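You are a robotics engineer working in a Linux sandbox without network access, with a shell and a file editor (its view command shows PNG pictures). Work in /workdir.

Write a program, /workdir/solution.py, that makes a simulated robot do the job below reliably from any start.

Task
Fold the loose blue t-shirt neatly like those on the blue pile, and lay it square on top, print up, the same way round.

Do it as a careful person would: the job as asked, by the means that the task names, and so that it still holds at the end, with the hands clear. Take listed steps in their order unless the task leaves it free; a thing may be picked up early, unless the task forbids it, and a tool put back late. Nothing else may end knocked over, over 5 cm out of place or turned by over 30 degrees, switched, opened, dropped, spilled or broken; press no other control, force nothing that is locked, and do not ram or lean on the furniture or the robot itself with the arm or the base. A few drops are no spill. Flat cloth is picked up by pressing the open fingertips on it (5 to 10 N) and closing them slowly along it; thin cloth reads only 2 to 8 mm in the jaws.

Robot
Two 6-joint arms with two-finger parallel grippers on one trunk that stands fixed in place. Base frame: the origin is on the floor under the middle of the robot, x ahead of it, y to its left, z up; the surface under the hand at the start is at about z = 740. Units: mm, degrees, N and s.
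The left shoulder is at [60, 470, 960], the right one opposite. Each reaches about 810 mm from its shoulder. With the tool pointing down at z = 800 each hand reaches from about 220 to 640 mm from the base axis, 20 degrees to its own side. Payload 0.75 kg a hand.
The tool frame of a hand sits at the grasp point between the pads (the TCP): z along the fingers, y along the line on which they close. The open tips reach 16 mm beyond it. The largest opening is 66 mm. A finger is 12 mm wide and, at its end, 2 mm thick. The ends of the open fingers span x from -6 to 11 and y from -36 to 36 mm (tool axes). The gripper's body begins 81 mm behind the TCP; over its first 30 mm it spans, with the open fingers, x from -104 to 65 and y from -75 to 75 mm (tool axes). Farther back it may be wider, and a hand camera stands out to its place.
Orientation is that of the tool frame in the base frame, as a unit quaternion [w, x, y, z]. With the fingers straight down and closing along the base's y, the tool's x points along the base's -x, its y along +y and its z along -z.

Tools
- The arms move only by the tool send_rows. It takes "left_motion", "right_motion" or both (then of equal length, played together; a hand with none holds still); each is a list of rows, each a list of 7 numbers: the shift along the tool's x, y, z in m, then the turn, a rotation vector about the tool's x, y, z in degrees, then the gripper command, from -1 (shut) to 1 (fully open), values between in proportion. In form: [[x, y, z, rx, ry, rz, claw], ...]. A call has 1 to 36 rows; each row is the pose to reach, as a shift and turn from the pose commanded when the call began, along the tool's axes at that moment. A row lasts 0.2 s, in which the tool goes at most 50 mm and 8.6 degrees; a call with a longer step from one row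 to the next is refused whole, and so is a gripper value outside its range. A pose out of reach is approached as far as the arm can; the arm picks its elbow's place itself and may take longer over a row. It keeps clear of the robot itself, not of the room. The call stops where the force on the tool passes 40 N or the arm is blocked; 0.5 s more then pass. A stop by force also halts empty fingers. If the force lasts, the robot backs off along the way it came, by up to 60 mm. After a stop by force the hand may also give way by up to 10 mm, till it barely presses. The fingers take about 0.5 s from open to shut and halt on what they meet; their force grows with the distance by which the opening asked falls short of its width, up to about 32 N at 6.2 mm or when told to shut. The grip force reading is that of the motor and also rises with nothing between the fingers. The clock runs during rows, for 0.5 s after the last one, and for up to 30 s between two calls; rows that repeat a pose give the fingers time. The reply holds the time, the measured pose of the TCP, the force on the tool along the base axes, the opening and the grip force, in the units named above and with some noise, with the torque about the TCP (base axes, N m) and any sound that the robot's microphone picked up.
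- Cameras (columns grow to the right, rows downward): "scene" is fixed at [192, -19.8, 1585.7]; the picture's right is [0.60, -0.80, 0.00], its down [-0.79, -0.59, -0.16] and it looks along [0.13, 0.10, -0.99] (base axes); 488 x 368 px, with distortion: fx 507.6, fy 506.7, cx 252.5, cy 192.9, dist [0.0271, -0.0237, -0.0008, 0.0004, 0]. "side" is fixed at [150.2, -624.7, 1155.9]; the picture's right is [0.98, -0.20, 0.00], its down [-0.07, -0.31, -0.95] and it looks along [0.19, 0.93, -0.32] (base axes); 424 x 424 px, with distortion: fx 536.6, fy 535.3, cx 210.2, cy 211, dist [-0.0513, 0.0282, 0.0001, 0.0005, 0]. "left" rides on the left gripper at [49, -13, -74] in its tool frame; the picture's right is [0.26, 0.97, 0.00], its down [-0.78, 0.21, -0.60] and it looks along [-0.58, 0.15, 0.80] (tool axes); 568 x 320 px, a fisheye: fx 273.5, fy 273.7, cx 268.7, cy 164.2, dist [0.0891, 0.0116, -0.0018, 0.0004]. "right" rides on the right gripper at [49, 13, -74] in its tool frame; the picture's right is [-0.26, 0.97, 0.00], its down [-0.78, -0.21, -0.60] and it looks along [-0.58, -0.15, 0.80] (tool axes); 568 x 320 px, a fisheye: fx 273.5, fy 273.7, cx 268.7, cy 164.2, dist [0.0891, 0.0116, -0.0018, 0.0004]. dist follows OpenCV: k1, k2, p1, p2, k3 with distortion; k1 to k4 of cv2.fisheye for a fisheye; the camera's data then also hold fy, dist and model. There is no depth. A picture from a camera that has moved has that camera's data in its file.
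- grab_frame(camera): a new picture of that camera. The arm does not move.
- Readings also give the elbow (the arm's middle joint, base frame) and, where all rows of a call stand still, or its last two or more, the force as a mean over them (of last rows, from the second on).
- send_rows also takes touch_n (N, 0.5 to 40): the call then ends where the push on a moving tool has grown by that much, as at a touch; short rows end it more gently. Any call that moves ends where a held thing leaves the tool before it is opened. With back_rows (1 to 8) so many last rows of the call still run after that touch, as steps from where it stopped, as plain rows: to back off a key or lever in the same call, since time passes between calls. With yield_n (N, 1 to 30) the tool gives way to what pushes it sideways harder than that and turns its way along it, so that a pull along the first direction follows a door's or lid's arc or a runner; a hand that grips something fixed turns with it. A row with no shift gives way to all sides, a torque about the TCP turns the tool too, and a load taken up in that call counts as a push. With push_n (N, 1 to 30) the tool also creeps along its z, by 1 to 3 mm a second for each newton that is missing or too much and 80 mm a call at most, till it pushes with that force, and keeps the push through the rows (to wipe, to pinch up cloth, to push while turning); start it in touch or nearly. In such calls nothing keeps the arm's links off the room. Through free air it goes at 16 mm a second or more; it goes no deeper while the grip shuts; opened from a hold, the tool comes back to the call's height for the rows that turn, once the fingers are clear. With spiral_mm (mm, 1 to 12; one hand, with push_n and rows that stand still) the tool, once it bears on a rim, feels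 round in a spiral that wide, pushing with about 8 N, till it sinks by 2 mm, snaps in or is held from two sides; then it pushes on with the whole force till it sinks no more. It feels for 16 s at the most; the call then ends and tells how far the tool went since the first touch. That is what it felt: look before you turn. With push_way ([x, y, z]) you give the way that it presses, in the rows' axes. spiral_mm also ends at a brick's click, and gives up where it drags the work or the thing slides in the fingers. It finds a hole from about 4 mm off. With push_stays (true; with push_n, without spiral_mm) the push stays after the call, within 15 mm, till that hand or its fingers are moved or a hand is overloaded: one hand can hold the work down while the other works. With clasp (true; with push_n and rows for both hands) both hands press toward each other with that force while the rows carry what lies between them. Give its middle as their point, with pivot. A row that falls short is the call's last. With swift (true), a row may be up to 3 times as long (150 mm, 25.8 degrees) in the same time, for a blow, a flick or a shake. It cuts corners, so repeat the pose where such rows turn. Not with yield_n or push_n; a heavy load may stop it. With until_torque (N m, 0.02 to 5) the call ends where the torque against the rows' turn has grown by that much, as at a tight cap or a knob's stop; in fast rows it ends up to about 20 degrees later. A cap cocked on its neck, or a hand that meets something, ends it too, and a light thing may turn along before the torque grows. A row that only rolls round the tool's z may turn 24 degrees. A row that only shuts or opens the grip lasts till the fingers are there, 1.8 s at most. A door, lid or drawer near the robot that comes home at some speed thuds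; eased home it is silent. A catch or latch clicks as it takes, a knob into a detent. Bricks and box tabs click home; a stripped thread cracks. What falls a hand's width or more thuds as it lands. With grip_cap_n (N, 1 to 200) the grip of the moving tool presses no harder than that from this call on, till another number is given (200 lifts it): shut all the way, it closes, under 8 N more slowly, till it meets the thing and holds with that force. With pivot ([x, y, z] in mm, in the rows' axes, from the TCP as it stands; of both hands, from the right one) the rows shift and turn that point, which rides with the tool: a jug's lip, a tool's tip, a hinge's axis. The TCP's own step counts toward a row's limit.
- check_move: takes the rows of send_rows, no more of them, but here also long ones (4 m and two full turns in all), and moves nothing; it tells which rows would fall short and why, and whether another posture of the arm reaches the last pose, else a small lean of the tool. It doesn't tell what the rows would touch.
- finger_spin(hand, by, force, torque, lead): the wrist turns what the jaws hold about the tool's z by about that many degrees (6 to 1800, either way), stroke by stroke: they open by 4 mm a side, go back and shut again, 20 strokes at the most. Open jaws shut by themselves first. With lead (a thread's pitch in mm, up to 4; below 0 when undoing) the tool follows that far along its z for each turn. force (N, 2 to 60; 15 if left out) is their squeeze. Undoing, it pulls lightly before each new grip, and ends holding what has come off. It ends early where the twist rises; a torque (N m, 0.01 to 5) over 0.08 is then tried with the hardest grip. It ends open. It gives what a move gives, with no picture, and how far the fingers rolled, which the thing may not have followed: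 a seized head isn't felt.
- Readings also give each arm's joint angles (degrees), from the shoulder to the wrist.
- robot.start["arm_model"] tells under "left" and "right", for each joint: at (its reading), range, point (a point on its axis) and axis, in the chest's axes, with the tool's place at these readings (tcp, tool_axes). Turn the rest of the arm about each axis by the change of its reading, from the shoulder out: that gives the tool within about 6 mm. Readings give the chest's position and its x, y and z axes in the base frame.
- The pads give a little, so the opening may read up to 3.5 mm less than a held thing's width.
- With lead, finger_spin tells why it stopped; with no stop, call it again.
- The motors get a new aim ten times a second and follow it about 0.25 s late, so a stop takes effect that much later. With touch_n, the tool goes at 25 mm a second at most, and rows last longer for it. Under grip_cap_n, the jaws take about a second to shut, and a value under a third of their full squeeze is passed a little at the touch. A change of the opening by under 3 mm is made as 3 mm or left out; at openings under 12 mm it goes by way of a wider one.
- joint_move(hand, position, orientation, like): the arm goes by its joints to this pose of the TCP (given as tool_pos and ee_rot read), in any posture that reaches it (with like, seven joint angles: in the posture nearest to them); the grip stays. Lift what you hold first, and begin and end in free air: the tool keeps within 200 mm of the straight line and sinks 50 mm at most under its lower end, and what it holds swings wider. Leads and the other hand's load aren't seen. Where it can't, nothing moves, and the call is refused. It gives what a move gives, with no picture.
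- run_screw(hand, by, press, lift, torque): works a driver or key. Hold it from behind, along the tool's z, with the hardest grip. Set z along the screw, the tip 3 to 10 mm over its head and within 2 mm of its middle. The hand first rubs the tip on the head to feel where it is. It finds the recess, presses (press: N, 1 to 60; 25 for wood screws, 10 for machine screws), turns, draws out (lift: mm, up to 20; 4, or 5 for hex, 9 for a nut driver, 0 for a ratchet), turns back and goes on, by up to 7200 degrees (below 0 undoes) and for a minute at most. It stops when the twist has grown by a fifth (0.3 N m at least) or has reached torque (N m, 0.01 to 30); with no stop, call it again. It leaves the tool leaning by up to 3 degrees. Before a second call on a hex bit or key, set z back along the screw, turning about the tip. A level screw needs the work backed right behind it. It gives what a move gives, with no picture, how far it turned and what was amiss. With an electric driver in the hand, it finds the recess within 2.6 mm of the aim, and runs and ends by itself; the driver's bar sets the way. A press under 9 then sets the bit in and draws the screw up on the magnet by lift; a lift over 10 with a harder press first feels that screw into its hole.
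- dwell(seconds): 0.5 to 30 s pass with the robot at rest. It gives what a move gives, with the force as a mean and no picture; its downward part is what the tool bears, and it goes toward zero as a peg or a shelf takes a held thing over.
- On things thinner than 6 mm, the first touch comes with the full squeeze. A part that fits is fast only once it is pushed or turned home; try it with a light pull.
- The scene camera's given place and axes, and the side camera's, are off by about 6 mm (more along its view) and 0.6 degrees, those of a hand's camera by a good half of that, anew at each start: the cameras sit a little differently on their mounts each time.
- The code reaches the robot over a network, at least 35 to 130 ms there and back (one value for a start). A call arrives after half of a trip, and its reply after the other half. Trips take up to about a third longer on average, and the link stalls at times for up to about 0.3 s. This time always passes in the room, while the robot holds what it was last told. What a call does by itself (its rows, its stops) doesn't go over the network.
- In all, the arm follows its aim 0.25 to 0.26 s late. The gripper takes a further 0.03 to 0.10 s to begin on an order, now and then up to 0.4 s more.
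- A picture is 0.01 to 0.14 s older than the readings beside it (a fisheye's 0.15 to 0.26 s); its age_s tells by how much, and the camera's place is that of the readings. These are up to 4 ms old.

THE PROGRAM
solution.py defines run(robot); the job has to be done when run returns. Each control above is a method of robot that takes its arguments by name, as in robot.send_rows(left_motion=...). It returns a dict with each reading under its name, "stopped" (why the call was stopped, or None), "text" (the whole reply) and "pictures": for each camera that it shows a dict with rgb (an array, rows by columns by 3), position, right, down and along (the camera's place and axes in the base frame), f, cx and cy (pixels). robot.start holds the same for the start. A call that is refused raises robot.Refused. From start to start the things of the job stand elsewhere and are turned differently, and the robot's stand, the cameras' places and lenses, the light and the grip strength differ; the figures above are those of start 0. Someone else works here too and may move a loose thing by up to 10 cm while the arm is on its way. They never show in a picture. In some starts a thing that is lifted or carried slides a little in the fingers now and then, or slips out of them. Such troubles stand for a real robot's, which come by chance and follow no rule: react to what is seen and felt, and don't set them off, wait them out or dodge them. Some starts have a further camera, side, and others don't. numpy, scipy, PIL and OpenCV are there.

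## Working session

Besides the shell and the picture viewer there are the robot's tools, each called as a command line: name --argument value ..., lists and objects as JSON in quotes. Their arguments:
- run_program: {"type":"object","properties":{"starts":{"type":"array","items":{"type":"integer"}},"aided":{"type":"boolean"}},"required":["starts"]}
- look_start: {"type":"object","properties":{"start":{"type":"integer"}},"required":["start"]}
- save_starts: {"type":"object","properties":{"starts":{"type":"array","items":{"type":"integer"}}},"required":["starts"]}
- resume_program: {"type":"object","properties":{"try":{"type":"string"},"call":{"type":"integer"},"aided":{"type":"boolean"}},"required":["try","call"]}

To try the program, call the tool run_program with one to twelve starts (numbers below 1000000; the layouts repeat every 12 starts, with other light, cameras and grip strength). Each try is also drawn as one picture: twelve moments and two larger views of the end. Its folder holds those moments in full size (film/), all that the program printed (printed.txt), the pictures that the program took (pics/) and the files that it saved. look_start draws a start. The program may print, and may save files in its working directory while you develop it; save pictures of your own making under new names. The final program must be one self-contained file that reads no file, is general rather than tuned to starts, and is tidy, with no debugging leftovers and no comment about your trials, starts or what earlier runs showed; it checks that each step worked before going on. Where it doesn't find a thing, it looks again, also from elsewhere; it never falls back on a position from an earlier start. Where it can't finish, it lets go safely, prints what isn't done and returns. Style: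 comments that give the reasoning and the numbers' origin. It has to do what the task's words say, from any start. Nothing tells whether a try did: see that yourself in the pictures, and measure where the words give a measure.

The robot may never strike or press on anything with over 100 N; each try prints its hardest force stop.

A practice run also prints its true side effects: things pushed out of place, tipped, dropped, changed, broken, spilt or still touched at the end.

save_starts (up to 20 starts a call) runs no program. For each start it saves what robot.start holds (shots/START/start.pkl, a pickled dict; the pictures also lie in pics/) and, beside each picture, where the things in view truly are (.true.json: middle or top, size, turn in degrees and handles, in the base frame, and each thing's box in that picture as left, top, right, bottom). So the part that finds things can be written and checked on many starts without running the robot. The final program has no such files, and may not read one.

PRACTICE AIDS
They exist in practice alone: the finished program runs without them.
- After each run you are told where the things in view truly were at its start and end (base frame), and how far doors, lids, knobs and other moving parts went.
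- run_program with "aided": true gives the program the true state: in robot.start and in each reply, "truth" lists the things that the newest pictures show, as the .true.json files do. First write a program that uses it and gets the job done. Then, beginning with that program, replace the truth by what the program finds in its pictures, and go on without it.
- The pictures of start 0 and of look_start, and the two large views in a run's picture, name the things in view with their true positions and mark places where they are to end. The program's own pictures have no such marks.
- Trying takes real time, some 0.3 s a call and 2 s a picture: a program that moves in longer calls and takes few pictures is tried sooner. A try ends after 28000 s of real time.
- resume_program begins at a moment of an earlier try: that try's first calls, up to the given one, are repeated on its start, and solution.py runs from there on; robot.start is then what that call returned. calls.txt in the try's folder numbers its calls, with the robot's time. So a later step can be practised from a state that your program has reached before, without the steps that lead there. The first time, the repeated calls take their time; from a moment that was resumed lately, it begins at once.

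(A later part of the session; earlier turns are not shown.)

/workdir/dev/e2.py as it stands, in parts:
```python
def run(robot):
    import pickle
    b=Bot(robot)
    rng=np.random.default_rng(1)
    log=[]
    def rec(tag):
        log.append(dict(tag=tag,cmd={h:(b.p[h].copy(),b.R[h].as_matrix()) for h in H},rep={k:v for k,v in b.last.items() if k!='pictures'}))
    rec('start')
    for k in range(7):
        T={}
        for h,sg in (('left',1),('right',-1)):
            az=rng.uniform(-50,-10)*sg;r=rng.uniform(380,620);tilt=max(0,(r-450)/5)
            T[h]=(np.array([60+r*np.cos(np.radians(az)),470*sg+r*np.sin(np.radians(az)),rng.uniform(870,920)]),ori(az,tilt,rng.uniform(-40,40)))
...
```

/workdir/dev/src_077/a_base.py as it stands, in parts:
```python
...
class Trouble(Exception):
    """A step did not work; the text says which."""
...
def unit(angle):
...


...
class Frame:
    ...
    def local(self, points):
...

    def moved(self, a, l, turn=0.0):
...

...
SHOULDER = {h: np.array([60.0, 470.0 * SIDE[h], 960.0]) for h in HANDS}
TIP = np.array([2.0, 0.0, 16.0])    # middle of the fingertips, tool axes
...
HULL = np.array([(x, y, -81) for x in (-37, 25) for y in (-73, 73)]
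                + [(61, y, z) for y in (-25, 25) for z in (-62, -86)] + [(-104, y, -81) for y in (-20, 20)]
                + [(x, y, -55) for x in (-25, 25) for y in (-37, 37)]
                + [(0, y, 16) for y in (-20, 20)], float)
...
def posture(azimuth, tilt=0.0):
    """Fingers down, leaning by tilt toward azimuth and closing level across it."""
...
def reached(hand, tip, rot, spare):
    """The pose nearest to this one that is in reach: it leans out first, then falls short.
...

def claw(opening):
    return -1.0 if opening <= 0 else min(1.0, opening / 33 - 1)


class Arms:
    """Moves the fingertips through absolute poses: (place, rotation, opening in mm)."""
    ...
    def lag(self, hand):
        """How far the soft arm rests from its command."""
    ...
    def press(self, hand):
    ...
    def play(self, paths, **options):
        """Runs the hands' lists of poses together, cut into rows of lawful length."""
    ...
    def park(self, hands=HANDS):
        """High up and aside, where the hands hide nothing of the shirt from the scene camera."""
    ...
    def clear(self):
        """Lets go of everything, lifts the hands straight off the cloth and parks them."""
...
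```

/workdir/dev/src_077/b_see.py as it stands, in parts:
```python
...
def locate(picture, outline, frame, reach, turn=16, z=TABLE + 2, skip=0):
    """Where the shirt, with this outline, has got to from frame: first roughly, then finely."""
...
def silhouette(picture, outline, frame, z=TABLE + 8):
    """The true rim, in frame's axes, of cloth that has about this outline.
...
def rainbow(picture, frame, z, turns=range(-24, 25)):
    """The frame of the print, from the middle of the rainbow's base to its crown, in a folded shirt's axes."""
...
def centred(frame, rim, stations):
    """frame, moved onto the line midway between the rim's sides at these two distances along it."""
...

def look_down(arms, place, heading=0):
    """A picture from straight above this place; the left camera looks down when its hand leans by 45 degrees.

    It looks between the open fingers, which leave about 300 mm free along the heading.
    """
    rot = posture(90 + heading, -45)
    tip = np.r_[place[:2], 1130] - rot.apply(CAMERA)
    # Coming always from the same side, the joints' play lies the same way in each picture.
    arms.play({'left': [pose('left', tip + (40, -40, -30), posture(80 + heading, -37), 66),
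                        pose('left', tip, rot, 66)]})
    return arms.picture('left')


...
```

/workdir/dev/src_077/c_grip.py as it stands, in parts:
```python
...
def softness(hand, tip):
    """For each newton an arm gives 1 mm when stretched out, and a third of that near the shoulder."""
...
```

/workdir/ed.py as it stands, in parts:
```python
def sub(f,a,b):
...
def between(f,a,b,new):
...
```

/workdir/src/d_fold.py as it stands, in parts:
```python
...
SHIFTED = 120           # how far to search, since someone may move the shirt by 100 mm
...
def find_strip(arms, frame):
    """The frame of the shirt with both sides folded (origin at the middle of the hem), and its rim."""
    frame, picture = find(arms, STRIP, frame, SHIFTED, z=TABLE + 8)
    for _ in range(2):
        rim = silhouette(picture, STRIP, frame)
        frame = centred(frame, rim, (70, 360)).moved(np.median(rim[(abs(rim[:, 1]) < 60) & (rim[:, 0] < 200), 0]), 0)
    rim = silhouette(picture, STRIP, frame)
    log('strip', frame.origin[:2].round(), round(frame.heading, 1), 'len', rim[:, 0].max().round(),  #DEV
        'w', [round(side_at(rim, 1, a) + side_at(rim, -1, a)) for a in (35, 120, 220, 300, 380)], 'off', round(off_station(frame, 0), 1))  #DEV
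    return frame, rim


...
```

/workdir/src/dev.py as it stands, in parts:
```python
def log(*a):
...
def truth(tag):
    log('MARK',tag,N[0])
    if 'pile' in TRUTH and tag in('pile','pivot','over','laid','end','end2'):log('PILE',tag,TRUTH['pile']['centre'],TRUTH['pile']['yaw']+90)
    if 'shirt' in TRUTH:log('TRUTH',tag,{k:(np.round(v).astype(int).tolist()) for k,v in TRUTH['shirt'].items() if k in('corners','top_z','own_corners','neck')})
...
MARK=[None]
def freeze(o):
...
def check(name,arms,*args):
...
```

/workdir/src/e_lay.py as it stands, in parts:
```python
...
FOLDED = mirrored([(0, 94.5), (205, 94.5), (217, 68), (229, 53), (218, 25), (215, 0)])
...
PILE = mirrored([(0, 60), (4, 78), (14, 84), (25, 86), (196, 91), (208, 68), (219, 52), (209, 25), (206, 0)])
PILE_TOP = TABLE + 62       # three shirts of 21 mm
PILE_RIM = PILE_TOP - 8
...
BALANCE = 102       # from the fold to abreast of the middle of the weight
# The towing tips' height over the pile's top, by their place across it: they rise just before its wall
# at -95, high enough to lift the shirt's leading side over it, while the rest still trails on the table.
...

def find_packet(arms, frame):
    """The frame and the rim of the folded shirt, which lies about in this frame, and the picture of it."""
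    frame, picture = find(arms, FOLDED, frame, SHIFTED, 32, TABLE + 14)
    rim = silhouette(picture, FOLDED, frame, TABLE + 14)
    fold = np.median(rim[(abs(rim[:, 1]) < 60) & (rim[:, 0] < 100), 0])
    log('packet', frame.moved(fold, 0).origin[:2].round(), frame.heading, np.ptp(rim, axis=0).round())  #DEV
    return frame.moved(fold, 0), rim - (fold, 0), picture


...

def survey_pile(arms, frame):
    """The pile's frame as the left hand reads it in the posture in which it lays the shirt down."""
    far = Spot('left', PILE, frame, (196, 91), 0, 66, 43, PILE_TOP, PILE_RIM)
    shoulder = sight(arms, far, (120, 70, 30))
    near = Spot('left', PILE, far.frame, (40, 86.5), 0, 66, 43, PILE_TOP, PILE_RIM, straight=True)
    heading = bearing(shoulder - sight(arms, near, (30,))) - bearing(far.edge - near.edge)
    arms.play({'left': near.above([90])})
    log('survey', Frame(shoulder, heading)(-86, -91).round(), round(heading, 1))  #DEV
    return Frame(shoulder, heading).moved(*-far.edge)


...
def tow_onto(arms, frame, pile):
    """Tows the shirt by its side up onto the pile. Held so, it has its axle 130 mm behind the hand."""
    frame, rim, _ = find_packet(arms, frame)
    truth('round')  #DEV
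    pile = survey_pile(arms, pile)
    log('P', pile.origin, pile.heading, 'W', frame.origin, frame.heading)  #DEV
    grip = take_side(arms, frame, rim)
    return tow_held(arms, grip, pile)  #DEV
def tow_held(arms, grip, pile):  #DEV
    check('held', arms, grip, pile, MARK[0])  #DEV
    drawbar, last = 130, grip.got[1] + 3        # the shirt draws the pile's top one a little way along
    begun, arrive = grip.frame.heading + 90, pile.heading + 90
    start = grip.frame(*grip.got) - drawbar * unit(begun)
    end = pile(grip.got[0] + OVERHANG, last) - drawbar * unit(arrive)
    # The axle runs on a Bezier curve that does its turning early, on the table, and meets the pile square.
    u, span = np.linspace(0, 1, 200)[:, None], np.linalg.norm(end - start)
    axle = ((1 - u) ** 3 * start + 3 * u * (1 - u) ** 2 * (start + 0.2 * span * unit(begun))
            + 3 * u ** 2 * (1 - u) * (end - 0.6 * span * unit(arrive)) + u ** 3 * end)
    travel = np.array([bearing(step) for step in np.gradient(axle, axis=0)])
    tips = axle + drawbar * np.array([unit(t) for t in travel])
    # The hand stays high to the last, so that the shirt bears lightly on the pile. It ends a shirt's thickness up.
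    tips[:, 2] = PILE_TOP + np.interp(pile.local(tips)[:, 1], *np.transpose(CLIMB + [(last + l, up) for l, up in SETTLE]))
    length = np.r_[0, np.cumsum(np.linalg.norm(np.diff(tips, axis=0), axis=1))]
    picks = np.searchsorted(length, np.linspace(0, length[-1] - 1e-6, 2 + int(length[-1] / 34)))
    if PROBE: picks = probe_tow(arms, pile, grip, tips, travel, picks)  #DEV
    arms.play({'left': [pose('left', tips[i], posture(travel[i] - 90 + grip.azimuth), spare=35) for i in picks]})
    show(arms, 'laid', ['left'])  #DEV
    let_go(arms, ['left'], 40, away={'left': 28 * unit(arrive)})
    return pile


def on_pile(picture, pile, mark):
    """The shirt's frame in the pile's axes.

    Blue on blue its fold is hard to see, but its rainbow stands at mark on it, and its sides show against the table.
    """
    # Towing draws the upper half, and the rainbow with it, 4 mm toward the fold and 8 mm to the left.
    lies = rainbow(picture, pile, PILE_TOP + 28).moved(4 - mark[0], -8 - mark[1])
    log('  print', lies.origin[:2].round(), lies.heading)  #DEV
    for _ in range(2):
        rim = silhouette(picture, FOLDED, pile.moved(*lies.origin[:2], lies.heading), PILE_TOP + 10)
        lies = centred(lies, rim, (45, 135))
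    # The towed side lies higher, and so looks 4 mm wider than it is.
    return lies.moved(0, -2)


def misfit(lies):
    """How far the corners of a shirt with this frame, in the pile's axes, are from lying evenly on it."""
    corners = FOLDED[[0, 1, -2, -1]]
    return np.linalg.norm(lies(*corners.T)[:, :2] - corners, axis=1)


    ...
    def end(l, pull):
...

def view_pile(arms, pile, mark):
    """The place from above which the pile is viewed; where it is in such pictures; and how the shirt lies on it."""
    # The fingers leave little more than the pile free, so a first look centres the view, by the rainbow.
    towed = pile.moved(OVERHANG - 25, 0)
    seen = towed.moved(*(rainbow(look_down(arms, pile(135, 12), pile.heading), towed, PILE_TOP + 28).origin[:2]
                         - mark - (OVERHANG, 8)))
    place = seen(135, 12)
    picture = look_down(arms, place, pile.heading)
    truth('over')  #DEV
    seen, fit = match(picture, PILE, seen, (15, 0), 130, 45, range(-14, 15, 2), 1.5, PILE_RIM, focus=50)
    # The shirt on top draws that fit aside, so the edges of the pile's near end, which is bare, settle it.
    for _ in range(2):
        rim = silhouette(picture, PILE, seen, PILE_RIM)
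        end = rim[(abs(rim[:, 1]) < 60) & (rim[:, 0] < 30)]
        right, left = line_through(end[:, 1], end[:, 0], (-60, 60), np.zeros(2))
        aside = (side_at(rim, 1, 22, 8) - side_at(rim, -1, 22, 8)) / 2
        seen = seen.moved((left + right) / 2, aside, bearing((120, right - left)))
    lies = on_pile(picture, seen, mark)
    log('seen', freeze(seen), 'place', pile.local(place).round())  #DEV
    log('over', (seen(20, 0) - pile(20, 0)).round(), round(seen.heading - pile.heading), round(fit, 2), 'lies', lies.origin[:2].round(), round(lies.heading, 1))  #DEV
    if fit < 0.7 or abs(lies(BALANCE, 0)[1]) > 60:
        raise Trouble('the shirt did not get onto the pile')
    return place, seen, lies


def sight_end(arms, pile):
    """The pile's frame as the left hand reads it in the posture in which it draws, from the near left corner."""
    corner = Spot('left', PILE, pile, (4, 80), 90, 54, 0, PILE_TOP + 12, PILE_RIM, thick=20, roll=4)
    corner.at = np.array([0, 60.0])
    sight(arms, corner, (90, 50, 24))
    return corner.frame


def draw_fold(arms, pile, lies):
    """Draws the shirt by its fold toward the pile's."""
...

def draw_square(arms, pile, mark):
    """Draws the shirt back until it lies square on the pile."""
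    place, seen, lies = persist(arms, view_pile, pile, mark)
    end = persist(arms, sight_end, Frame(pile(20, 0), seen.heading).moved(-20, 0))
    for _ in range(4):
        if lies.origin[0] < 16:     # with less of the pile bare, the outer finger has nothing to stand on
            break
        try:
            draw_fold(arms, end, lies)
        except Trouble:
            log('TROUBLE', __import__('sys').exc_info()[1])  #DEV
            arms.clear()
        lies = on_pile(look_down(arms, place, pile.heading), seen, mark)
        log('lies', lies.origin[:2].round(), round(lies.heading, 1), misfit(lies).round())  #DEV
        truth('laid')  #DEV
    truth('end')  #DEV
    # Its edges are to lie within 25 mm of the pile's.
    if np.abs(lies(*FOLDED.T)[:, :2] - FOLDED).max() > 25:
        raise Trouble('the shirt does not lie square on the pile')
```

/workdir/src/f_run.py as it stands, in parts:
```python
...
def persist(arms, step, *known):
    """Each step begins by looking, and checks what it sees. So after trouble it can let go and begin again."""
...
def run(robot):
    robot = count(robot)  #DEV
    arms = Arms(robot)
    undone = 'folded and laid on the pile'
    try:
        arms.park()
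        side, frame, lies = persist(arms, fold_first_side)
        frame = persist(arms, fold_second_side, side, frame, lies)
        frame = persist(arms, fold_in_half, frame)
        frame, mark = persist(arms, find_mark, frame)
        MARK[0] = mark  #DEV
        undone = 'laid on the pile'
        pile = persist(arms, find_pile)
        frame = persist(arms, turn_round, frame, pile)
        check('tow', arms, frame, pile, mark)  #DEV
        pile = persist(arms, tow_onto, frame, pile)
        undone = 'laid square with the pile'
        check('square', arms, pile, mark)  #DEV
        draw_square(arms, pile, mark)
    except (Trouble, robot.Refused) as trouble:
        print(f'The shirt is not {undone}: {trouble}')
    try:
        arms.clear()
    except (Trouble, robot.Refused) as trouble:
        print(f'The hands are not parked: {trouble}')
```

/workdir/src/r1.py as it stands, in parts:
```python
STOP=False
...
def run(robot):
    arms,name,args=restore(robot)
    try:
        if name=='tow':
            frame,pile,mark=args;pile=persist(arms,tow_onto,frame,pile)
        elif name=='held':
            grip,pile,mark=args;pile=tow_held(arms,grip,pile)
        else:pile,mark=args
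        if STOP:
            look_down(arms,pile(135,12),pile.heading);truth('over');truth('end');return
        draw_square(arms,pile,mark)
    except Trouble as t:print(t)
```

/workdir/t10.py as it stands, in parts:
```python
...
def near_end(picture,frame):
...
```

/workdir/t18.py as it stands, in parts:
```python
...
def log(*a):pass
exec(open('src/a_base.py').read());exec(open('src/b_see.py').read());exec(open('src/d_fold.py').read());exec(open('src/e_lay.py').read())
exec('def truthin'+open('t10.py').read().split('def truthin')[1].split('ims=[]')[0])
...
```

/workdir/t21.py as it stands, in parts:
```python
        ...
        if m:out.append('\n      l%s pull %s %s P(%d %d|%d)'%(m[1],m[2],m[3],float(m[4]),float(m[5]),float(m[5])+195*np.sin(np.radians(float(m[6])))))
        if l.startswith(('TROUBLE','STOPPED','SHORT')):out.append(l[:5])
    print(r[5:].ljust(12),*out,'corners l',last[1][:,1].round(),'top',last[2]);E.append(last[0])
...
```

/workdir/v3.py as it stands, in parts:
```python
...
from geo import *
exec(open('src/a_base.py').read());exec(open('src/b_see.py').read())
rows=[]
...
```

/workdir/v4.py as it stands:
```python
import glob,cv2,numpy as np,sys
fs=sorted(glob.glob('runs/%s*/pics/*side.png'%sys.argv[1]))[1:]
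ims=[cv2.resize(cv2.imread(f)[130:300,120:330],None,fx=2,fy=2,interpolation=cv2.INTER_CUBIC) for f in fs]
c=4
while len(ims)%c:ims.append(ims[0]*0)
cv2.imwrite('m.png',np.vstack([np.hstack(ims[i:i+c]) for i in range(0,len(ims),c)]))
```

resume_program --try "079_start120" --call 104 --aided true

```text
start 120: the program ran to its end; ended at 171 s after 27 calls; force stops 0; side effects: none; picture: runs/081_start120/film.png
truly, at the start (base frame, mm): blue t-shirt middle [457.0, -1.0, 742.0], its own corners (two of the hem, then the upper outer ends) [[304.0, -242.0, 742.0], [180.0, 67.0, 742.0], [469.0, 276.0, 743.0], [657.0, -192.0, 743.0]], the middle of its top edge [645.0, 75.0, 742.0], 100% lying open; folded blue t-shirt middle [363.0, 419.0, 792.0], turned -88.0 degrees; folded blue t-shirt middle [376.0, 420.0, 771.0], turned -87.0 degrees; folded blue t-shirt middle [368.0, 423.0, 750.0], turned -90.0 degrees
truly, at the end (base frame, mm): blue t-shirt middle [405.0, 443.0, 811.0], its own corners (two of the hem, then the upper outer ends) [[468.0, 512.0, 766.0], [489.0, 388.0, 797.0], [456.0, 455.0, 811.0], [417.0, 450.0, 807.0]], the middle of its top edge [500.0, 423.0, 782.0], 28% lying open; folded blue t-shirt middle [363.0, 419.0, 792.0], turned -88.0 degrees; folded blue t-shirt middle [376.0, 420.0, 771.0], turned -87.0 degrees; folded blue t-shirt middle [368.0, 423.0, 750.0], turned -90.0 degrees
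```

```bash
cd /workdir && grep -E "PROBE|TRUTH over" runs/081*/log.txt; python v4.py 081; python - <<'E'
import cv2,glob,numpy as np
a=cv2.imread('m.png')[340:];a=cv2.resize(a,None,fx=.75,fy=.75,interpolation=cv2.INTER_AREA)
b=np.hstack([cv2.imread(sorted(glob.glob(f'runs/{r}*/pics/*left.png'))[-1])[:,60:480] for r in('079','080','081')])
cv2.imwrite('m.png',np.vstack([a,b]))
E
```

```text
PROBE [ 152. -138.] -8 [([363.0, 419.0, 792.0], -88.0)]
PROBE [ 153. -122.] 23 [([363.0, 419.0, 792.0], -88.0)]
PROBE [ 154. -104.] 52 [([363.0, 419.0, 792.0], -88.0)]
PROBE [154. -83.] 77 [([363.0, 419.0, 792.0], -88.0)]
PROBE [155. -60.] 100 [([363.0, 419.0, 792.0], -88.0)]
PROBE [155. -30.] 118 [([363.0, 419.0, 792.0], -88.0)]
PROBE [155.   3.] 119 [([363.0, 419.0, 792.0], -88.0)]
PROBE [154.  31.] 103 [([363.0, 419.0, 792.0], -88.0)]
PROBE [154.  53.] 78 [([363.0, 419.0, 792.0], -88.0)]
PROBE [153.  71.] 48 [([363.0, 419.0, 792.0], -88.0)]
PROBE [153.  85.] 18 [([363.0, 419.0, 792.0], -88.0)]
TRUTH over {'corners': [[309, 349, 826], [505, 335, 808], [500, 528, 790], [317, 536, 812]], 'top_z': 836, 'own_corners': [[468, 512, 766], [489, 388, 797], [456, 455, 811], [417, 450, 807]], 'neck': [500, 423, 782]}
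```

View /workdir/m.png

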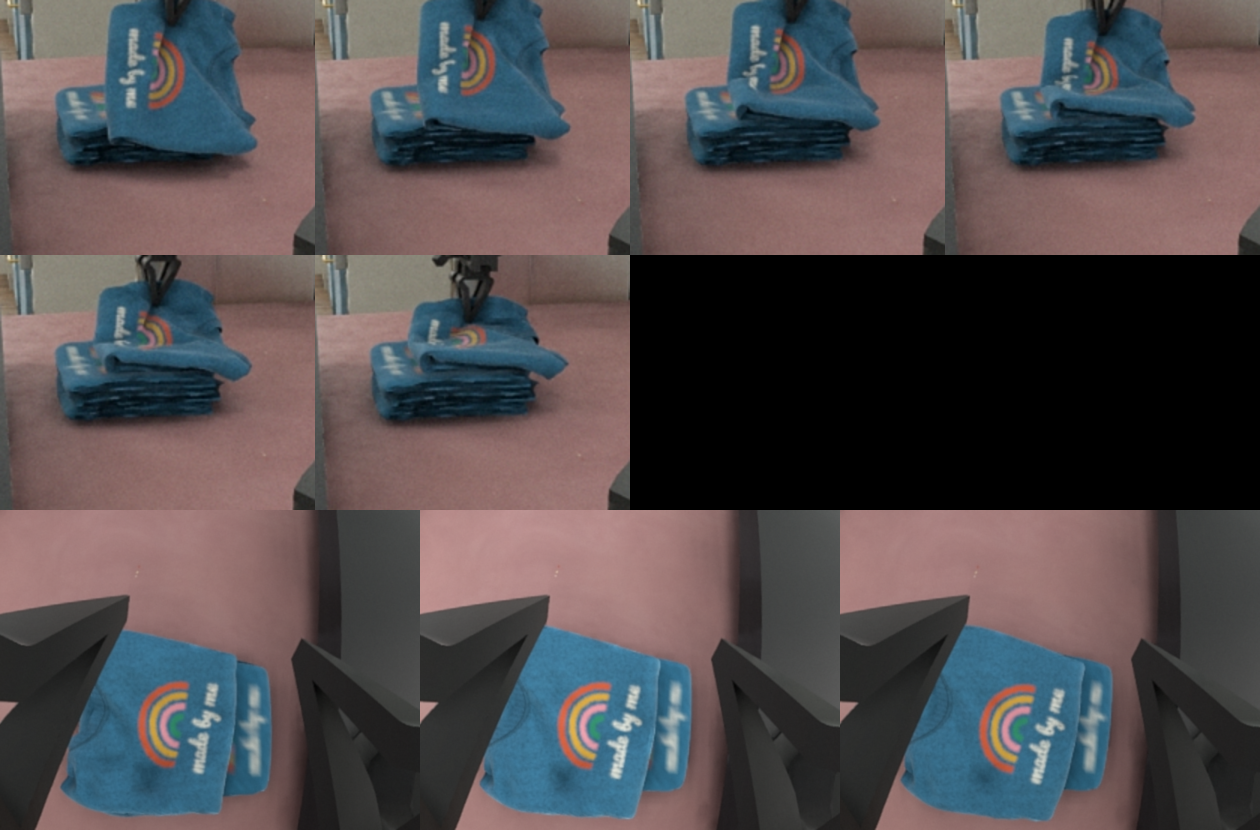

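```bash
cd /workdir && cat > src/x5.py <<'E'
def run(robot):
    arms=Arms(robot);arms.park()
    for y,az in((493,77),(450,77),(470,117),(430,117)):
        arms.play({'left':[(np.array([330.,y,900]),posture(az),46)]})
        for roll,opening,z in((4,46,797),(0,46,797),(-4,46,797),(4,20,797),(0,0,812),(4,46,785),(4,46,812),(4,46,860),(0,40,860),(-8,40,860)):
            rot=Rot.from_rotvec(unit(az-180)*np.radians(roll))*posture(az)
            tip0,rot0,_=arms.goal['left'];back,tcp0=rot0.inv(),tip0-rot0.apply(TIP)
            xs=np.arange(280,195,-4.)
            rows=[[*(back.apply(np.array([x,y,z])-rot.apply(TIP)-tcp0)/1000).tolist(),*(back*rot).as_rotvec(degrees=True).tolist(),claw(opening)] for x in xs]
            t=robot.check_move(left_motion=rows)['text']
            m=re.search(r'row (\d+)',t)
            log(y,az,'roll',roll,'open',opening,'z',z,'first short x',xs[int(m[1])-1] if m else None,t.replace('\n',' ')[:110] if roll==4 and z==797 and opening==46 else '')
E
python mk.py x5
```

```text
(no output)
```

run_program --starts '[124]' --aided true

```text
start 124: the program ran to its end; ended at 14 s after 45 calls; force stops 0; side effects: none; picture: runs/082_start124/film.png
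truly, at the start (base frame, mm): blue t-shirt middle [451.0, 41.0, 742.0], its own corners (two of the hem, then the upper outer ends) [[212.0, -115.0, 742.0], [228.0, 218.0, 742.0], [578.0, 287.0, 743.0], [554.0, -217.0, 743.0]], the middle of its top edge [654.0, 31.0, 742.0], 100% lying open; folded blue t-shirt middle [339.0, 468.0, 792.0], turned -106.0 degrees; folded blue t-shirt middle [347.0, 460.0, 771.0], turned -105.0 degrees; folded blue t-shirt middle [342.0, 469.0, 750.0], turned -108.0 degrees
truly, at the end (base frame, mm): blue t-shirt middle [451.0, 41.0, 742.0], its own corners (two of the hem, then the upper outer ends) [[212.0, -115.0, 742.0], [228.0, 218.0, 742.0], [578.0, 287.0, 743.0], [554.0, -217.0, 743.0]], the middle of its top edge [654.0, 31.0, 742.0], 100% lying open; folded blue t-shirt middle [339.0, 468.0, 792.0], turned -106.0 degrees; folded blue t-shirt middle [347.0, 460.0, 771.0], turned -105.0 degrees; folded blue t-shirt middle [342.0, 469.0, 750.0], turned -108.0 degrees
```

```bash
cd /workdir && cat runs/082*/log.txt
```

```text
493 77 roll 4 open 46 z 797 first short x 244.0 left hand would fall short: row 10, 11, 12, 13, 14, 15, 16, 17, 18, 19, 20, 21, 22 (row 10: the arm would meet
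493 77 roll 0 open 46 z 797 first short x 236.0 
493 77 roll -4 open 46 z 797 first short x 228.0 
493 77 roll 4 open 20 z 797 first short x 244.0 
493 77 roll 0 open 0 z 812 first short x 228.0 
493 77 roll 4 open 46 z 785 first short x 244.0 
493 77 roll 4 open 46 z 812 first short x 236.0 
493 77 roll 4 open 46 z 860 first short x 200.0 
493 77 roll 0 open 40 z 860 first short x 196.0 
493 77 roll -8 open 40 z 860 first short x None 
450 77 roll 4 open 46 z 797 first short x 240.0 left hand would fall short: row 11, 12, 13, 14, 15, 16, 17, 18, 19, 20, 21, 22 (row 11: the arm would meet the
450 77 roll 0 open 46 z 797 first short x 232.0 
450 77 roll -4 open 46 z 797 first short x 224.0 
450 77 roll 4 open 20 z 797 first short x 240.0 
450 77 roll 0 open 0 z 812 first short x 220.0 
450 77 roll 4 open 46 z 785 first short x 244.0 
450 77 roll 4 open 46 z 812 first short x 232.0 
450 77 roll 4 open 46 z 860 first short x 196.0 
450 77 roll 0 open 40 z 860 first short x None 
450 77 roll -8 open 40 z 860 first short x None 
470 117 roll 4 open 46 z 797 first short x 236.0 left hand would fall short: row 12, 13, 14, 15, 16, 17, 18, 19, 20, 21, 22 (row 12: the arm would meet the rob
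470 117 roll 0 open 46 z 797 first short x 232.0 
470 117 roll -4 open 46 z 797 first short x 220.0 
470 117 roll 4 open 20 z 797 first short x 236.0 
470 117 roll 0 open 0 z 812 first short x 220.0 
470 117 roll 4 open 46 z 785 first short x 240.0 
470 117 roll 4 open 46 z 812 first short x 232.0 
470 117 roll 4 open 46 z 860 first short x 196.0 
470 117 roll 0 open 40 z 860 first short x None 
470 117 roll -8 open 40 z 860 first short x None 
430 117 roll 4 open 46 z 797 first short x 228.0 left hand would fall short: row 14, 15, 16, 17, 18, 19, 20, 21, 22 (row 14: the arm would meet the robot's bod
430 117 roll 0 open 46 z 797 first short x 220.0 
430 117 roll -4 open 46 z 797 first short x 212.0 
430 117 roll 4 open 20 z 797 first short x 228.0 
430 117 roll 0 open 0 z 812 first short x 212.0 
430 117 roll 4 open 46 z 785 first short x 232.0 
430 117 roll 4 open 46 z 812 first short x 220.0 
430 117 roll 4 open 46 z 860 first short x 196.0 
430 117 roll 0 open 40 z 860 first short x None 
430 117 roll -8 open 40 z 860 first short x None 
```

```bash
cd /workdir && cat > t24.py <<'E'
import re,numpy as np
exec(open('src/a_base.py').read())
D=[]
for l in open('runs/082_start124/log.txt'):
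    v=l.split()
    if v[11]!='None':D.append([float(v[i]) for i in(0,1,3,5,7,11)])
def gap(tip,rot,top,cx):
    p=tip+rot.apply(HULL-TIP)-(cx,470,top);p[:,2]=p[:,2].clip(0);return np.linalg.norm(p,axis=1).min()
for cx in(60,40):
  for top in(830,845,860,875):
    g=np.array([gap(np.array([x+2,y,z]),Rot.from_rotvec(unit(az-180)*np.radians(r))*posture(az),top,cx) for y,az,r,o,z,x in D])
    print(cx,top,g.mean().round(),g.std().round(1),g.round().astype(int).tolist())
E
python t24.py; grep -n "plate_gap" src/*.py
```

```text
60 830 116.0 7.0 [120, 121, 123, 120, 124, 115, 122, 130, 126, 118, 120, 122, 118, 119, 116, 120, 123, 107, 111, 110, 107, 112, 104, 113, 123, 109, 109, 109, 109, 113, 106, 112, 131]
60 845 109.0 7.7 [114, 114, 115, 114, 115, 110, 113, 123, 123, 111, 112, 114, 111, 110, 111, 111, 121, 99, 104, 101, 99, 102, 99, 104, 118, 101, 101, 101, 101, 103, 100, 103, 125]
60 860 102.0 6.8 [109, 109, 109, 109, 107, 106, 106, 111, 116, 106, 107, 108, 106, 102, 107, 104, 110, 94, 97, 94, 94, 93, 95, 96, 104, 96, 94, 94, 96, 95, 96, 95, 112]
60 875 97.0 6.4 [106, 105, 104, 106, 101, 105, 101, 99, 104, 103, 103, 103, 103, 96, 106, 99, 98, 90, 93, 89, 90, 86, 93, 90, 91, 92, 90, 88, 92, 88, 95, 89, 100]
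40 830 133.0 7.4 [138, 139, 140, 138, 139, 133, 138, 146, 145, 135, 136, 138, 135, 134, 134, 136, 143, 124, 128, 126, 124, 127, 123, 129, 140, 124, 124, 124, 124, 127, 122, 126, 146]
40 845 126.0 6.8 [132, 132, 133, 132, 132, 129, 131, 134, 140, 129, 130, 131, 129, 126, 130, 128, 133, 118, 122, 118, 118, 118, 118, 121, 127, 118, 117, 117, 118, 118, 118, 118, 134]
40 860 120.0 6.4 [128, 127, 128, 128, 125, 126, 125, 123, 128, 125, 125, 126, 125, 119, 127, 122, 121, 113, 116, 112, 113, 111, 115, 114, 115, 113, 112, 111, 113, 110, 114, 111, 122]
40 875 115.0 7.0 [125, 124, 124, 125, 120, 125, 120, 112, 117, 123, 122, 122, 123, 114, 126, 117, 110, 110, 113, 108, 110, 105, 113, 109, 103, 110, 108, 106, 110, 105, 113, 106, 111]
src/a_base.py:112:def plate_gap(tip, rot):
src/a_base.py:121:        while plate_gap(tip, rot) < 13:
```

```bash
cd /workdir && sed -n 105,126p src/a_base.py && python - <<'E'
from ed import *
between('a_base.py','def plate_gap','def claw','''def base_gap(hand, tip, rot):
    """Room between the hand and the robot's base plate (x < 175, z < 830) or the round foot under its shoulder."""
    points = tip + rot.apply(HULL - TIP)
    foot = np.linalg.norm(np.c_[points[:, :2] - SHOULDER[hand][:2], (points[:, 2] - 865).clip(0)], axis=1) - 95
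    return np.minimum(np.maximum(points[:, 0] - 175, points[:, 2] - 830), foot).min()


def pose(hand, tip, rot, opening=0, spare=0):
    """The nearest pose that is in reach and keeps the 13 mm from the base that the robot asks for."""
    for _ in range(3):
        while base_gap(hand, tip, rot) < 13:
            tip = tip + [1, 0, 0]
        tip, rot = reached(hand, tip, rot, spare)
    return tip, rot, opening


''')
between('e_lay.py',"# The towing tips' height",'\n\ndef find_packet','''# The towing tips' height over the pile's top, by their place across it. They rise just before its wall at -95,
# and so high that the hand bears most of the shirt: dragged over that edge, it would draw the pile's top one along.
CLIMB = [(-150, -37), (-130, 10), (-110, 45), (-85, 75), (-55, 105), (-25, 118)]
# From there they sink on an arc round the shirt's trailing side, to a shirt's thickness up; by the way still to go.
SETTLE = [(-70, 118), (-42, 92), (-18, 58), (0, 18)]
''')
sub('e_lay.py','def survey_pile','''def gauge_pile(arms, frame):
    """A view from above the bare pile, and the pile's frame in it.

    The camera is a few degrees off, but alike each time in that view. So the shirt is later measured against this.
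    """
    for _ in range(3):
        view = frame.moved(135, 12)     # the pile and the shirt's overhang then show between the fingers
        picture = look_down(arms, view.origin, view.heading)
        frame = locate(picture, PILE, frame, SHIFTED, z=PILE_RIM)
        log('gauge', view.local(frame(135, 12)).round(), round(frame.heading - view.heading, 1))  #DEV
        if np.linalg.norm(frame(135, 12) - view.origin) < 18:
            break
    for _ in range(2):
        rim = silhouette(picture, PILE, frame, PILE_RIM)
        frame = centred(frame, rim, (45, 165)).moved(near_end(rim), 0)
    log('seen', freeze(frame))  #DEV
    truth('bare')  #DEV
    return view, frame


def survey_pile''')
sub('b_see.py','def look_down','''def near_end(rim):
    """How far along a frame's axis the rim begins."""
    return np.median(rim[(abs(rim[:, 1]) < 60) & (rim[:, 0] < 100), 0])


def look_down''')
sub('e_lay.py',"    fold = np.median(rim[(abs(rim[:, 1]) < 60) & (rim[:, 0] < 100), 0])\n","    fold = near_end(rim)\n")
sub('d_fold.py',"np.median(rim[(abs(rim[:, 1]) < 60) & (rim[:, 0] < 200), 0])","near_end(rim)")
sub('e_lay.py',"    pile = survey_pile(arms, pile)\n","    view, seen = gauge_pile(arms, pile)\n    pile = survey_pile(arms, seen)\n")
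sub('e_lay.py',"    return tow_held(arms, grip, pile)  #DEV\ndef tow_held(arms, grip, pile):  #DEV\n    check('held', arms, grip, pile, MARK[0])  #DEV\n","    return tow_held(arms, grip, pile, view, seen)  #DEV\ndef tow_held(arms, grip, pile, view, seen):  #DEV\n    check('held', arms, grip, pile, view, seen, MARK[0])  #DEV\n")
sub('e_lay.py',"    drawbar, last = 130, grip.got[1] + 3        # the shirt draws the pile's top one a little way along\n","    drawbar, last = 130, grip.got[1] - 12       # the jaws have gathered this much cloth, which spreads again\n")
sub('e_lay.py',"    # The hand stays high to the last, so that the shirt bears lightly on the pile. It ends a shirt's thickness up.\n","")
sub('e_lay.py',"28 * unit(arrive)})\n    return pile\n","28 * unit(arrive)})\n    return pile, view, seen\n")
between('e_lay.py','def on_pile','def misfit','''def on_pile(arms, view, seen, mark):
    """The shirt's frame in the axes of the pile, which was seen so in this view.

    Blue on blue its fold is hard to see, but its rainbow stands at mark on it, and its sides show against the table.
    """
    picture = look_down(arms, view.origin, view.heading)
    # Towing draws the upper half, and the rainbow with it, 4 mm toward the fold and 8 mm to the left.
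    lies = rainbow(picture, seen, PILE_TOP + 28).moved(4 - mark[0], -8 - mark[1])
    log('  print', lies.origin[:2].round(), round(lies.heading))  #DEV
    # A finger hides what lies beyond the pile's far end.
    stations = 45, np.clip(190 - lies.origin[0], 110, 165)
    for _ in range(2):
        rim = silhouette(picture, FOLDED, seen.moved(*lies.origin[:2], lies.heading), PILE_TOP + 10)
        lies = centred(lies, rim, stations)
    if abs(lies(BALANCE, 0)[1]) > 60:
        raise Trouble('the shirt did not get onto the pile')
    # The towed side lies higher, and so looks 4 mm wider than it is.
    return lies.moved(0, -2)


''')
between('e_lay.py','def view_pile','def sight_end','')
between('e_lay.py','def draw_square',None,'''def draw_square(arms, pile, view, seen, mark):
    """Draws the shirt back until it lies square on the pile."""
    lies = persist(arms, on_pile, view, seen, mark)
    truth('over')  #DEV
    log('over lies', lies.origin[:2].round(), round(lies.heading, 1))  #DEV
    pile = persist(arms, sight_end, pile)
    for _ in range(4):
        if lies.origin[0] < 16:     # with less of the pile bare, the outer finger has nothing to stand on
            break
        try:
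            draw_fold(arms, pile, lies)
        except Trouble:
            log('TROUBLE', __import__('sys').exc_info()[1])  #DEV
            arms.clear()
        lies = persist(arms, on_pile, view, seen, mark)
        log('lies', lies.origin[:2].round(), round(lies.heading, 1), misfit(lies).round())  #DEV
        truth('laid')  #DEV
    truth('end')  #DEV
    # Its edges are to lie within 25 mm of the pile's.
    if np.abs(lies(*FOLDED.T)[:, :2] - FOLDED).max() > 25:
        raise Trouble('the shirt does not lie square on the pile')
''')
sub('f_run.py',"        pile = persist(arms, tow_onto, frame, pile)\n","        pile, view, seen = persist(arms, tow_onto, frame, pile)\n")
sub('f_run.py',"check('square', arms, pile, mark)","check('square', arms, pile, view, seen, mark)")
sub('f_run.py',"draw_square(arms, pile, mark)","draw_square(arms, pile, view, seen, mark)")
between('r1.py',"    try:",None,'''    try:
        if name=='tow':
            frame,pile,mark=args;pile,view,seen=persist(arms,tow_onto,frame,pile)
        elif name=='held':
            grip,pile,view,seen,mark=args;tow_held(arms,grip,pile,view,seen)
        else:pile,view,seen,mark=args
        if name!='square':check('square',arms,pile,view,seen,mark)
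        if STOP:
            lies=on_pile(arms,view,seen,mark);truth('over');log('over lies', lies.origin[:2].round(), round(lies.heading, 1));truth('end');return
        draw_square(arms,pile,view,seen,mark)
    except Trouble as t:print(t)
''')
sub('dev.py',"('pile','pivot'","('bare','pile','pivot'")
E
grep -n "print'" src/*.py; sed -n '/^def press_down/,/^def easing/p' src/c_grip.py; python mk.py x3
```

```text
    """Posture in which both fingertips meet the table at tip, or None if there is none."""
    for tilt in range(least, 43, 2):
        if in_reach(hand, np.r_[tip[:2], TABLE - 10], posture(azimuth, tilt), spare):
            return posture(azimuth, tilt)
    return None


def plate_gap(tip, rot):
    """Room between the hand and the robot's base plate (x < 175, z < 830)."""
    points = tip + rot.apply(HULL - TIP)
    return np.maximum(points[:, 0] - 175, points[:, 2] - 830).min()


def pose(hand, tip, rot, opening=0, spare=0):
    """The nearest pose that is in reach and keeps the 13 mm from the plate that the robot asks for."""
    for _ in range(3):
        while plate_gap(tip, rot) < 13:
            tip = tip + [1, 0, 0]
        tip, rot = reached(hand, tip, rot, spare)
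    return tip, rot, opening


src/e_lay.py:177:    log('  print', lies.origin[:2].round(), round(lies.heading))  #DEV
def press_down(arms, hands, force):
    """Lowers the hands until they read that force.

    Friction alone can read nearly as much, so the arm must also have given by 8 mm, or read 6 N more.
    """
    for _ in range(12):
        short = {h: force - arms.press(h) for h in hands}
        short = {h: n for h, n in short.items() if n > (1.5 if arms.lag(h)[2] > 8 else -6) and arms.lag(h)[2] < 18}
        if not short:
            return
        arms.play({h: [pose(h, *arms.nudge(h, (0, 0, -softness(h, arms.tip(h)) * np.clip(n, 3.5, 7))))]
                   for h, n in short.items()})


def easing(arms, hand):
```

```bash
cd /workdir && python - <<'E'
from ed import *
sub('c_grip.py',"        short = {h: force - arms.press(h) for h in hands}\n","        log('   press', [(h[0], round(float(softness(h, arms.tip(h))), 2), round(arms.tip(h)[2], 1), round(arms.lag(h)[2], 1), arms.press(h)) for h in hands])  #DEV\n        short = {h: force - arms.press(h) for h in hands}\n")
s=open('t21.py').read()
s=s.replace("        if l.startswith(('TROUBLE'","        if l.startswith('PILE end'):\n            m=re.findall(r'PILE (?:bare|end) \\[(\\S+), (\\S+), \\S+ (\\S+)',L);out.append('drag %s'%(np.array(m[-1],float)-np.array(m[0],float)))\n        if l.startswith(('TROUBLE'")
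open('t21.py','w').write(s)
E
echo "" > cks.txt; python mk.py x3
```

```text
(no output)
```

run_program --starts '[124,131,123,120,64,55,128,121]' --aided true

```text
start 124: the program ran to its end; ended at 201 s after 143 calls; force stops 0; side effects: none; picture: runs/083_start124/film.png
truly, at the start (base frame, mm): blue t-shirt middle [451.0, 41.0, 742.0], its own corners (two of the hem, then the upper outer ends) [[212.0, -115.0, 742.0], [228.0, 218.0, 742.0], [578.0, 287.0, 743.0], [554.0, -217.0, 743.0]], the middle of its top edge [654.0, 31.0, 742.0], 100% lying open; folded blue t-shirt middle [339.0, 468.0, 792.0], turned -106.0 degrees; folded blue t-shirt middle [347.0, 460.0, 771.0], turned -105.0 degrees; folded blue t-shirt middle [342.0, 469.0, 750.0], turned -108.0 degrees
truly, at the end (base frame, mm): blue t-shirt middle [327.0, 469.0, 814.0], its own corners (two of the hem, then the upper outer ends) [[442.0, 515.0, 808.0], [399.0, 360.0, 808.0], [369.0, 492.0, 811.0], [371.0, 447.0, 807.0]], the middle of its top edge [427.0, 429.0, 810.0], 29% lying open; folded blue t-shirt middle [341.0, 470.0, 792.0], turned -105.0 degrees; folded blue t-shirt middle [348.0, 459.0, 771.0], turned -105.0 degrees

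start 131: the program ran to its end; ended at 206 s after 141 calls; force stops 0; side effects: none; picture: runs/083_start131/film.png
truly, at the start (base frame, mm): blue t-shirt middle [437.0, 20.0, 742.0], its own corners (two of the hem, then the upper outer ends) [[199.0, -137.0, 742.0], [213.0, 196.0, 742.0], [563.0, 267.0, 743.0], [541.0, -237.0, 743.0]], the middle of its top edge [640.0, 11.0, 742.0], 100% lying open; folded blue t-shirt middle [344.0, 496.0, 792.0], turned -64.0 degrees; folded blue t-shirt middle [354.0, 495.0, 771.0], turned -63.0 degrees
truly, at the end (base frame, mm): blue t-shirt middle [329.0, 491.0, 815.0], its own corners (two of the hem, then the upper outer ends) [[393.0, 582.0, 813.0], [447.0, 462.0, 808.0], [346.0, 527.0, 818.0], [329.0, 502.0, 807.0]], the middle of its top edge [427.0, 539.0, 806.0], 27% lying open; folded blue t-shirt middle [344.0, 496.0, 792.0], turned -64.0 degrees; folded blue t-shirt middle [353.0, 494.0, 771.0], turned -63.0 degrees

start 123: the program ran to its end; ended at 206 s after 150 calls; force stops 0; side effects: none; picture: runs/083_start123/film.png
truly, at the start (base frame, mm): blue t-shirt middle [438.0, 29.0, 742.0], its own corners (two of the hem, then the upper outer ends) [[197.0, -123.0, 742.0], [217.0, 209.0, 742.0], [569.0, 273.0, 743.0], [537.0, -230.0, 743.0]], the middle of its top edge [641.0, 16.0, 742.0], 100% lying open
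truly, at the end (base frame, mm): blue t-shirt middle [368.0, 505.0, 815.0], its own corners (two of the hem, then the upper outer ends) [[473.0, 521.0, 807.0], [420.0, 395.0, 808.0], [413.0, 513.0, 812.0], [396.0, 471.0, 807.0]], the middle of its top edge [464.0, 456.0, 808.0], 27% lying open; folded blue t-shirt middle [377.0, 505.0, 792.0], turned -114.0 degrees; folded blue t-shirt middle [382.0, 501.0, 771.0], turned -113.0 degrees; folded blue t-shirt middle [378.0, 510.0, 750.0], turned -116.0 degrees

start 120: the program ran to its end; ended at 199 s after 137 calls; force stops 0; side effects: none; picture: runs/083_start120/film.png
truly, at the start (base frame, mm): blue t-shirt middle [457.0, -1.0, 742.0], its own corners (two of the hem, then the upper outer ends) [[304.0, -242.0, 742.0], [180.0, 67.0, 742.0], [469.0, 276.0, 743.0], [657.0, -192.0, 743.0]], the middle of its top edge [645.0, 75.0, 742.0], 100% lying open; folded blue t-shirt middle [363.0, 419.0, 792.0], turned -88.0 degrees; folded blue t-shirt middle [376.0, 420.0, 771.0], turned -87.0 degrees; folded blue t-shirt middle [368.0, 423.0, 750.0], turned -90.0 degrees
truly, at the end (base frame, mm): blue t-shirt middle [356.0, 419.0, 815.0], its own corners (two of the hem, then the upper outer ends) [[451.0, 492.0, 808.0], [451.0, 338.0, 809.0], [384.0, 441.0, 817.0], [373.0, 433.0, 807.0]], the middle of its top edge [463.0, 425.0, 809.0], 29% lying open; folded blue t-shirt middle [362.0, 419.0, 792.0], turned -88.0 degrees; folded blue t-shirt middle [376.0, 420.0, 771.0], turned -87.0 degrees; folded blue t-shirt middle [368.0, 423.0, 750.0], turned -90.0 degrees

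start 64: the program ran to its end; ended at 203 s after 144 calls; force stops 0; side effects: none; picture: runs/083_start64/film.png
truly, at the start (base frame, mm): blue t-shirt middle [451.0, 41.0, 742.0], its own corners (two of the hem, then the upper outer ends) [[212.0, -115.0, 742.0], [228.0, 218.0, 742.0], [578.0, 287.0, 743.0], [554.0, -217.0, 743.0]], the middle of its top edge [654.0, 31.0, 742.0], 100% lying open; folded blue t-shirt middle [339.0, 468.0, 792.0], turned -106.0 degrees; folded blue t-shirt middle [347.0, 460.0, 771.0], turned -105.0 degrees
truly, at the end (base frame, mm): blue t-shirt middle [329.0, 472.0, 815.0], its own corners (two of the hem, then the upper outer ends) [[439.0, 513.0, 808.0], [402.0, 367.0, 808.0], [372.0, 479.0, 814.0], [360.0, 450.0, 807.0]], the middle of its top edge [435.0, 443.0, 807.0], 28% lying open; folded blue t-shirt middle [340.0, 467.0, 792.0], turned -106.0 degrees; folded blue t-shirt middle [348.0, 460.0, 771.0], turned -105.0 degrees; folded blue t-shirt middle [343.0, 468.0, 750.0], turned -108.0 degrees

start 55: the program ran to its end; ended at 205 s after 137 calls; force stops 0; side effects: none; picture: runs/083_start55/film.png
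truly, at the start (base frame, mm): blue t-shirt middle [430.0, 40.0, 742.0], its own corners (two of the hem, then the upper outer ends) [[189.0, -111.0, 742.0], [210.0, 221.0, 742.0], [561.0, 285.0, 743.0], [528.0, -219.0, 743.0]], the middle of its top edge [633.0, 28.0, 742.0], 100% lying open; folded blue t-shirt middle [377.0, 409.0, 792.0], turned -80.0 degrees; folded blue t-shirt middle [389.0, 415.0, 771.0], turned -79.0 degrees; folded blue t-shirt middle [382.0, 419.0, 750.0], turned -82.0 degrees
truly, at the end (base frame, mm): blue t-shirt middle [368.0, 412.0, 815.0], its own corners (two of the hem, then the upper outer ends) [[456.0, 503.0, 808.0], [479.0, 364.0, 808.0], [380.0, 459.0, 814.0], [402.0, 389.0, 807.0]], the middle of its top edge [472.0, 432.0, 810.0], 27% lying open; folded blue t-shirt middle [377.0, 409.0, 792.0], turned -80.0 degrees; folded blue t-shirt middle [389.0, 415.0, 771.0], turned -79.0 degrees; folded blue t-shirt middle [382.0, 419.0, 750.0], turned -82.0 degrees

start 128: the program ran to its end; ended at 196 s after 139 calls; force stops 0; side effects: none; picture: runs/083_start128/film.png
truly, at the start (base frame, mm): blue t-shirt middle [428.0, -39.0, 742.0], its own corners (two of the hem, then the upper outer ends) [[206.0, -217.0, 742.0], [188.0, 115.0, 742.0], [530.0, 219.0, 743.0], [556.0, -285.0, 743.0]], the middle of its top edge [631.0, -28.0, 742.0], 100% lying open; folded blue t-shirt middle [408.0, 385.0, 792.0], turned -68.0 degrees; folded blue t-shirt middle [419.0, 384.0, 771.0], turned -67.0 degrees; folded blue t-shirt middle [411.0, 389.0, 750.0], turned -70.0 degrees
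truly, at the end (base frame, mm): blue t-shirt middle [401.0, 382.0, 815.0], its own corners (two of the hem, then the upper outer ends) [[458.0, 487.0, 809.0], [512.0, 346.0, 808.0], [434.0, 418.0, 807.0], [448.0, 383.0, 815.0]], the middle of its top edge [502.0, 422.0, 804.0], 27% lying open; folded blue t-shirt middle [408.0, 384.0, 792.0], turned -68.0 degrees; folded blue t-shirt middle [419.0, 384.0, 771.0], turned -67.0 degrees; folded blue t-shirt middle [411.0, 389.0, 750.0], turned -70.0 degrees

start 121: the program ran to its end; ended at 205 s after 137 calls; force stops 0; side effects: none; picture: runs/083_start121/film.png
truly, at the start (base frame, mm): blue t-shirt middle [432.0, 63.0, 742.0], its own corners (two of the hem, then the upper outer ends) [[191.0, -89.0, 742.0], [211.0, 243.0, 742.0], [562.0, 308.0, 743.0], [532.0, -195.0, 743.0]], the middle of its top edge [635.0, 51.0, 742.0], 100% lying open; folded blue t-shirt middle [373.0, 536.0, 792.0], turned -116.0 degrees; folded blue t-shirt middle [379.0, 533.0, 771.0], turned -115.0 degrees; folded blue t-shirt middle [376.0, 541.0, 750.0], turned -117.0 degrees
truly, at the end (base frame, mm): blue t-shirt middle [369.0, 537.0, 814.0], its own corners (two of the hem, then the upper outer ends) [[472.0, 565.0, 808.0], [432.0, 438.0, 817.0], [413.0, 513.0, 814.0], [399.0, 502.0, 807.0]], the middle of its top edge [467.0, 494.0, 805.0], 31% lying open
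```

```bash
cd /workdir && python t21.py 083; grep -h "^gauge" runs/083*/log.txt | tr '\n' ';'; python e2.py 083 6 3 >/dev/null
```

```text
083_start120 T(65 1|252 8) M(51 -8|7) 
      l-5 pull -23. 3. P(28 -4|3) M(25 -8|6) T(39 -1|229 2) 
      l-10 pull -26. 6. P(0 0|0) M(-8 -7|0) T(9 -3|201 -1) drag [-1.  0.  0.] corners l [ -90.   85. -107.  106.] top 843
083_start121 T(60 -5|245 -10) M(53 -10|-14) 
      l20 pull -25. 6. P(28 -5|-8) M(33 -8|-13) T(38 -4|228 -11) 
      l25 pull -33. 6. P(0 -3|-2) M(3 -4|-6) T(9 -2|202 2) drag [0. 0. 0.] corners l [ -99.   95. -102.  107.] top 840
083_start123 T(59 5|254 -1) M(56 3|-3) 
      l5 pull -28. 0. P(28 3|0) M(27 -1|3) T(31 1|229 -3) 
      l-5 pull -27. 0. P(0 -1|0) M(0 -4|-4) T(5 -3|202 -10) drag [2. 0. 0.] corners l [ -90.   84. -104.   84.] top 846
083_start124 T(71 3|254 5) M(70 4|-3) 
      l0 pull -42. -4. P(28 0|0) M(19 -5|-6) T(28 -6|219 -7) 
      l25 pull -19. 6. P(0 1|-1) M(-5 -2|-1) T(2 -4|200 -11) drag [2. 2. 1.] corners l [ -95.   86. -113.   90.] top 842
083_start128 T(67 -10|253 5) M(44 -23|12) 
      l-5 pull -17. 7. P(28 -15|6) M(24 -14|0) T(44 -7|233 2) 
      l10 pull -23. 12. P(0 -1|-1) M(-11 -4|0) T(12 3|204 3) drag [ 0. -1.  0.] corners l [-80.  85. -93.  99.] top 848
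083_start131 T(69 -2|262 9) M(61 -4|4) 
      l0 pull -33. 3. P(28 0|2) M(24 -4|6) T(31 -1|225 3) 
      l-5 pull -24. 6. P(0 3|1) M(-8 -1|2) T(0 1|198 -3) drag [0. 0. 0.] corners l [-86.  88. -98.  92.] top 842
083_start55  T(70 -2|259 6) M(52 -4|-1) 
      l5 pull -24. 3. P(28 -1|-1) M(28 -5|0) T(46 -2|242 8) 
      l10 pull -28. 6. P(0 1|0) M(-14 0|0) T(12 1|211 4) drag [0. 0. 0.] corners l [-89.  92. -94. 102.] top 848
083_start64  T(60 -8|245 9) M(49 -5|1) 
      l0 pull -21. 3. P(28 -2|0) M(29 -5|0) T(39 -10|231 5) 
      l5 pull -29. 6. P(0 1|0) M(-7 -2|1) T(4 -7|200 1) drag [ 1. -1.  0.] corners l [ -95.   81. -103.  105.] top 844
[  6.6  -1.7 202.3  -1.8] [4.1 3.1 3.8 5.6]
gauge [2. 1.] 0.0;gauge [3. 1.] 1.5;gauge [-9. -5.] 0.5;gauge [-3. -1.] -1.0;gauge [-1.  7.] 2.0;gauge [3. 2.] 0.5;gauge [-2.  2.] 0.5;gauge [-2. -2.] 0.5;
```

```bash
cd /workdir && python e2.py 083 6 2 >/dev/null; python t22.py 083 2>/dev/null | tr -s ' '
```

```text
083_start120 [ 189. 191. nan nan 180. 202. 175. 213. -107. 106. 213. 6.
 216.]
083_start121 [ 201. 211. nan nan 199. 207. 195. 210. -102. 107. 209. 7.
 217.]
083_start123 [ 190. 193. nan nan 187. 186. 174. 188. -104. 84. 188. 3.
 214.]
083_start124 [ 190. 198. nan nan 186. 200. 181. 203. -113. 90. 203. -3.
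 208.]
083_start128 [178. 182. nan nan 170. 187. 165. 193. -93. 99. 193. 10. 216.]
083_start131 [189. 179. nan nan 184. 185. 174. 189. -98. 92. 189. -4. 208.]
083_start55 [189. 190. nan nan 189. 177. 182. 196. -94. 102. 196. 11. 212.]
083_start64 [ 187. 184. nan nan 180. 203. 176. 209. -103. 105. 209. 4.
 212.]
near/far width at half, pivot, over, end; lmin lmax span amin neck
[ 189. 191. nan nan 184. 193. 178. 200. -102. 98. 200. 4.
 213.]
[ 6. 10. nan nan 8. 10. 8. 9. 6. 8. 9. 5. 3.]
```

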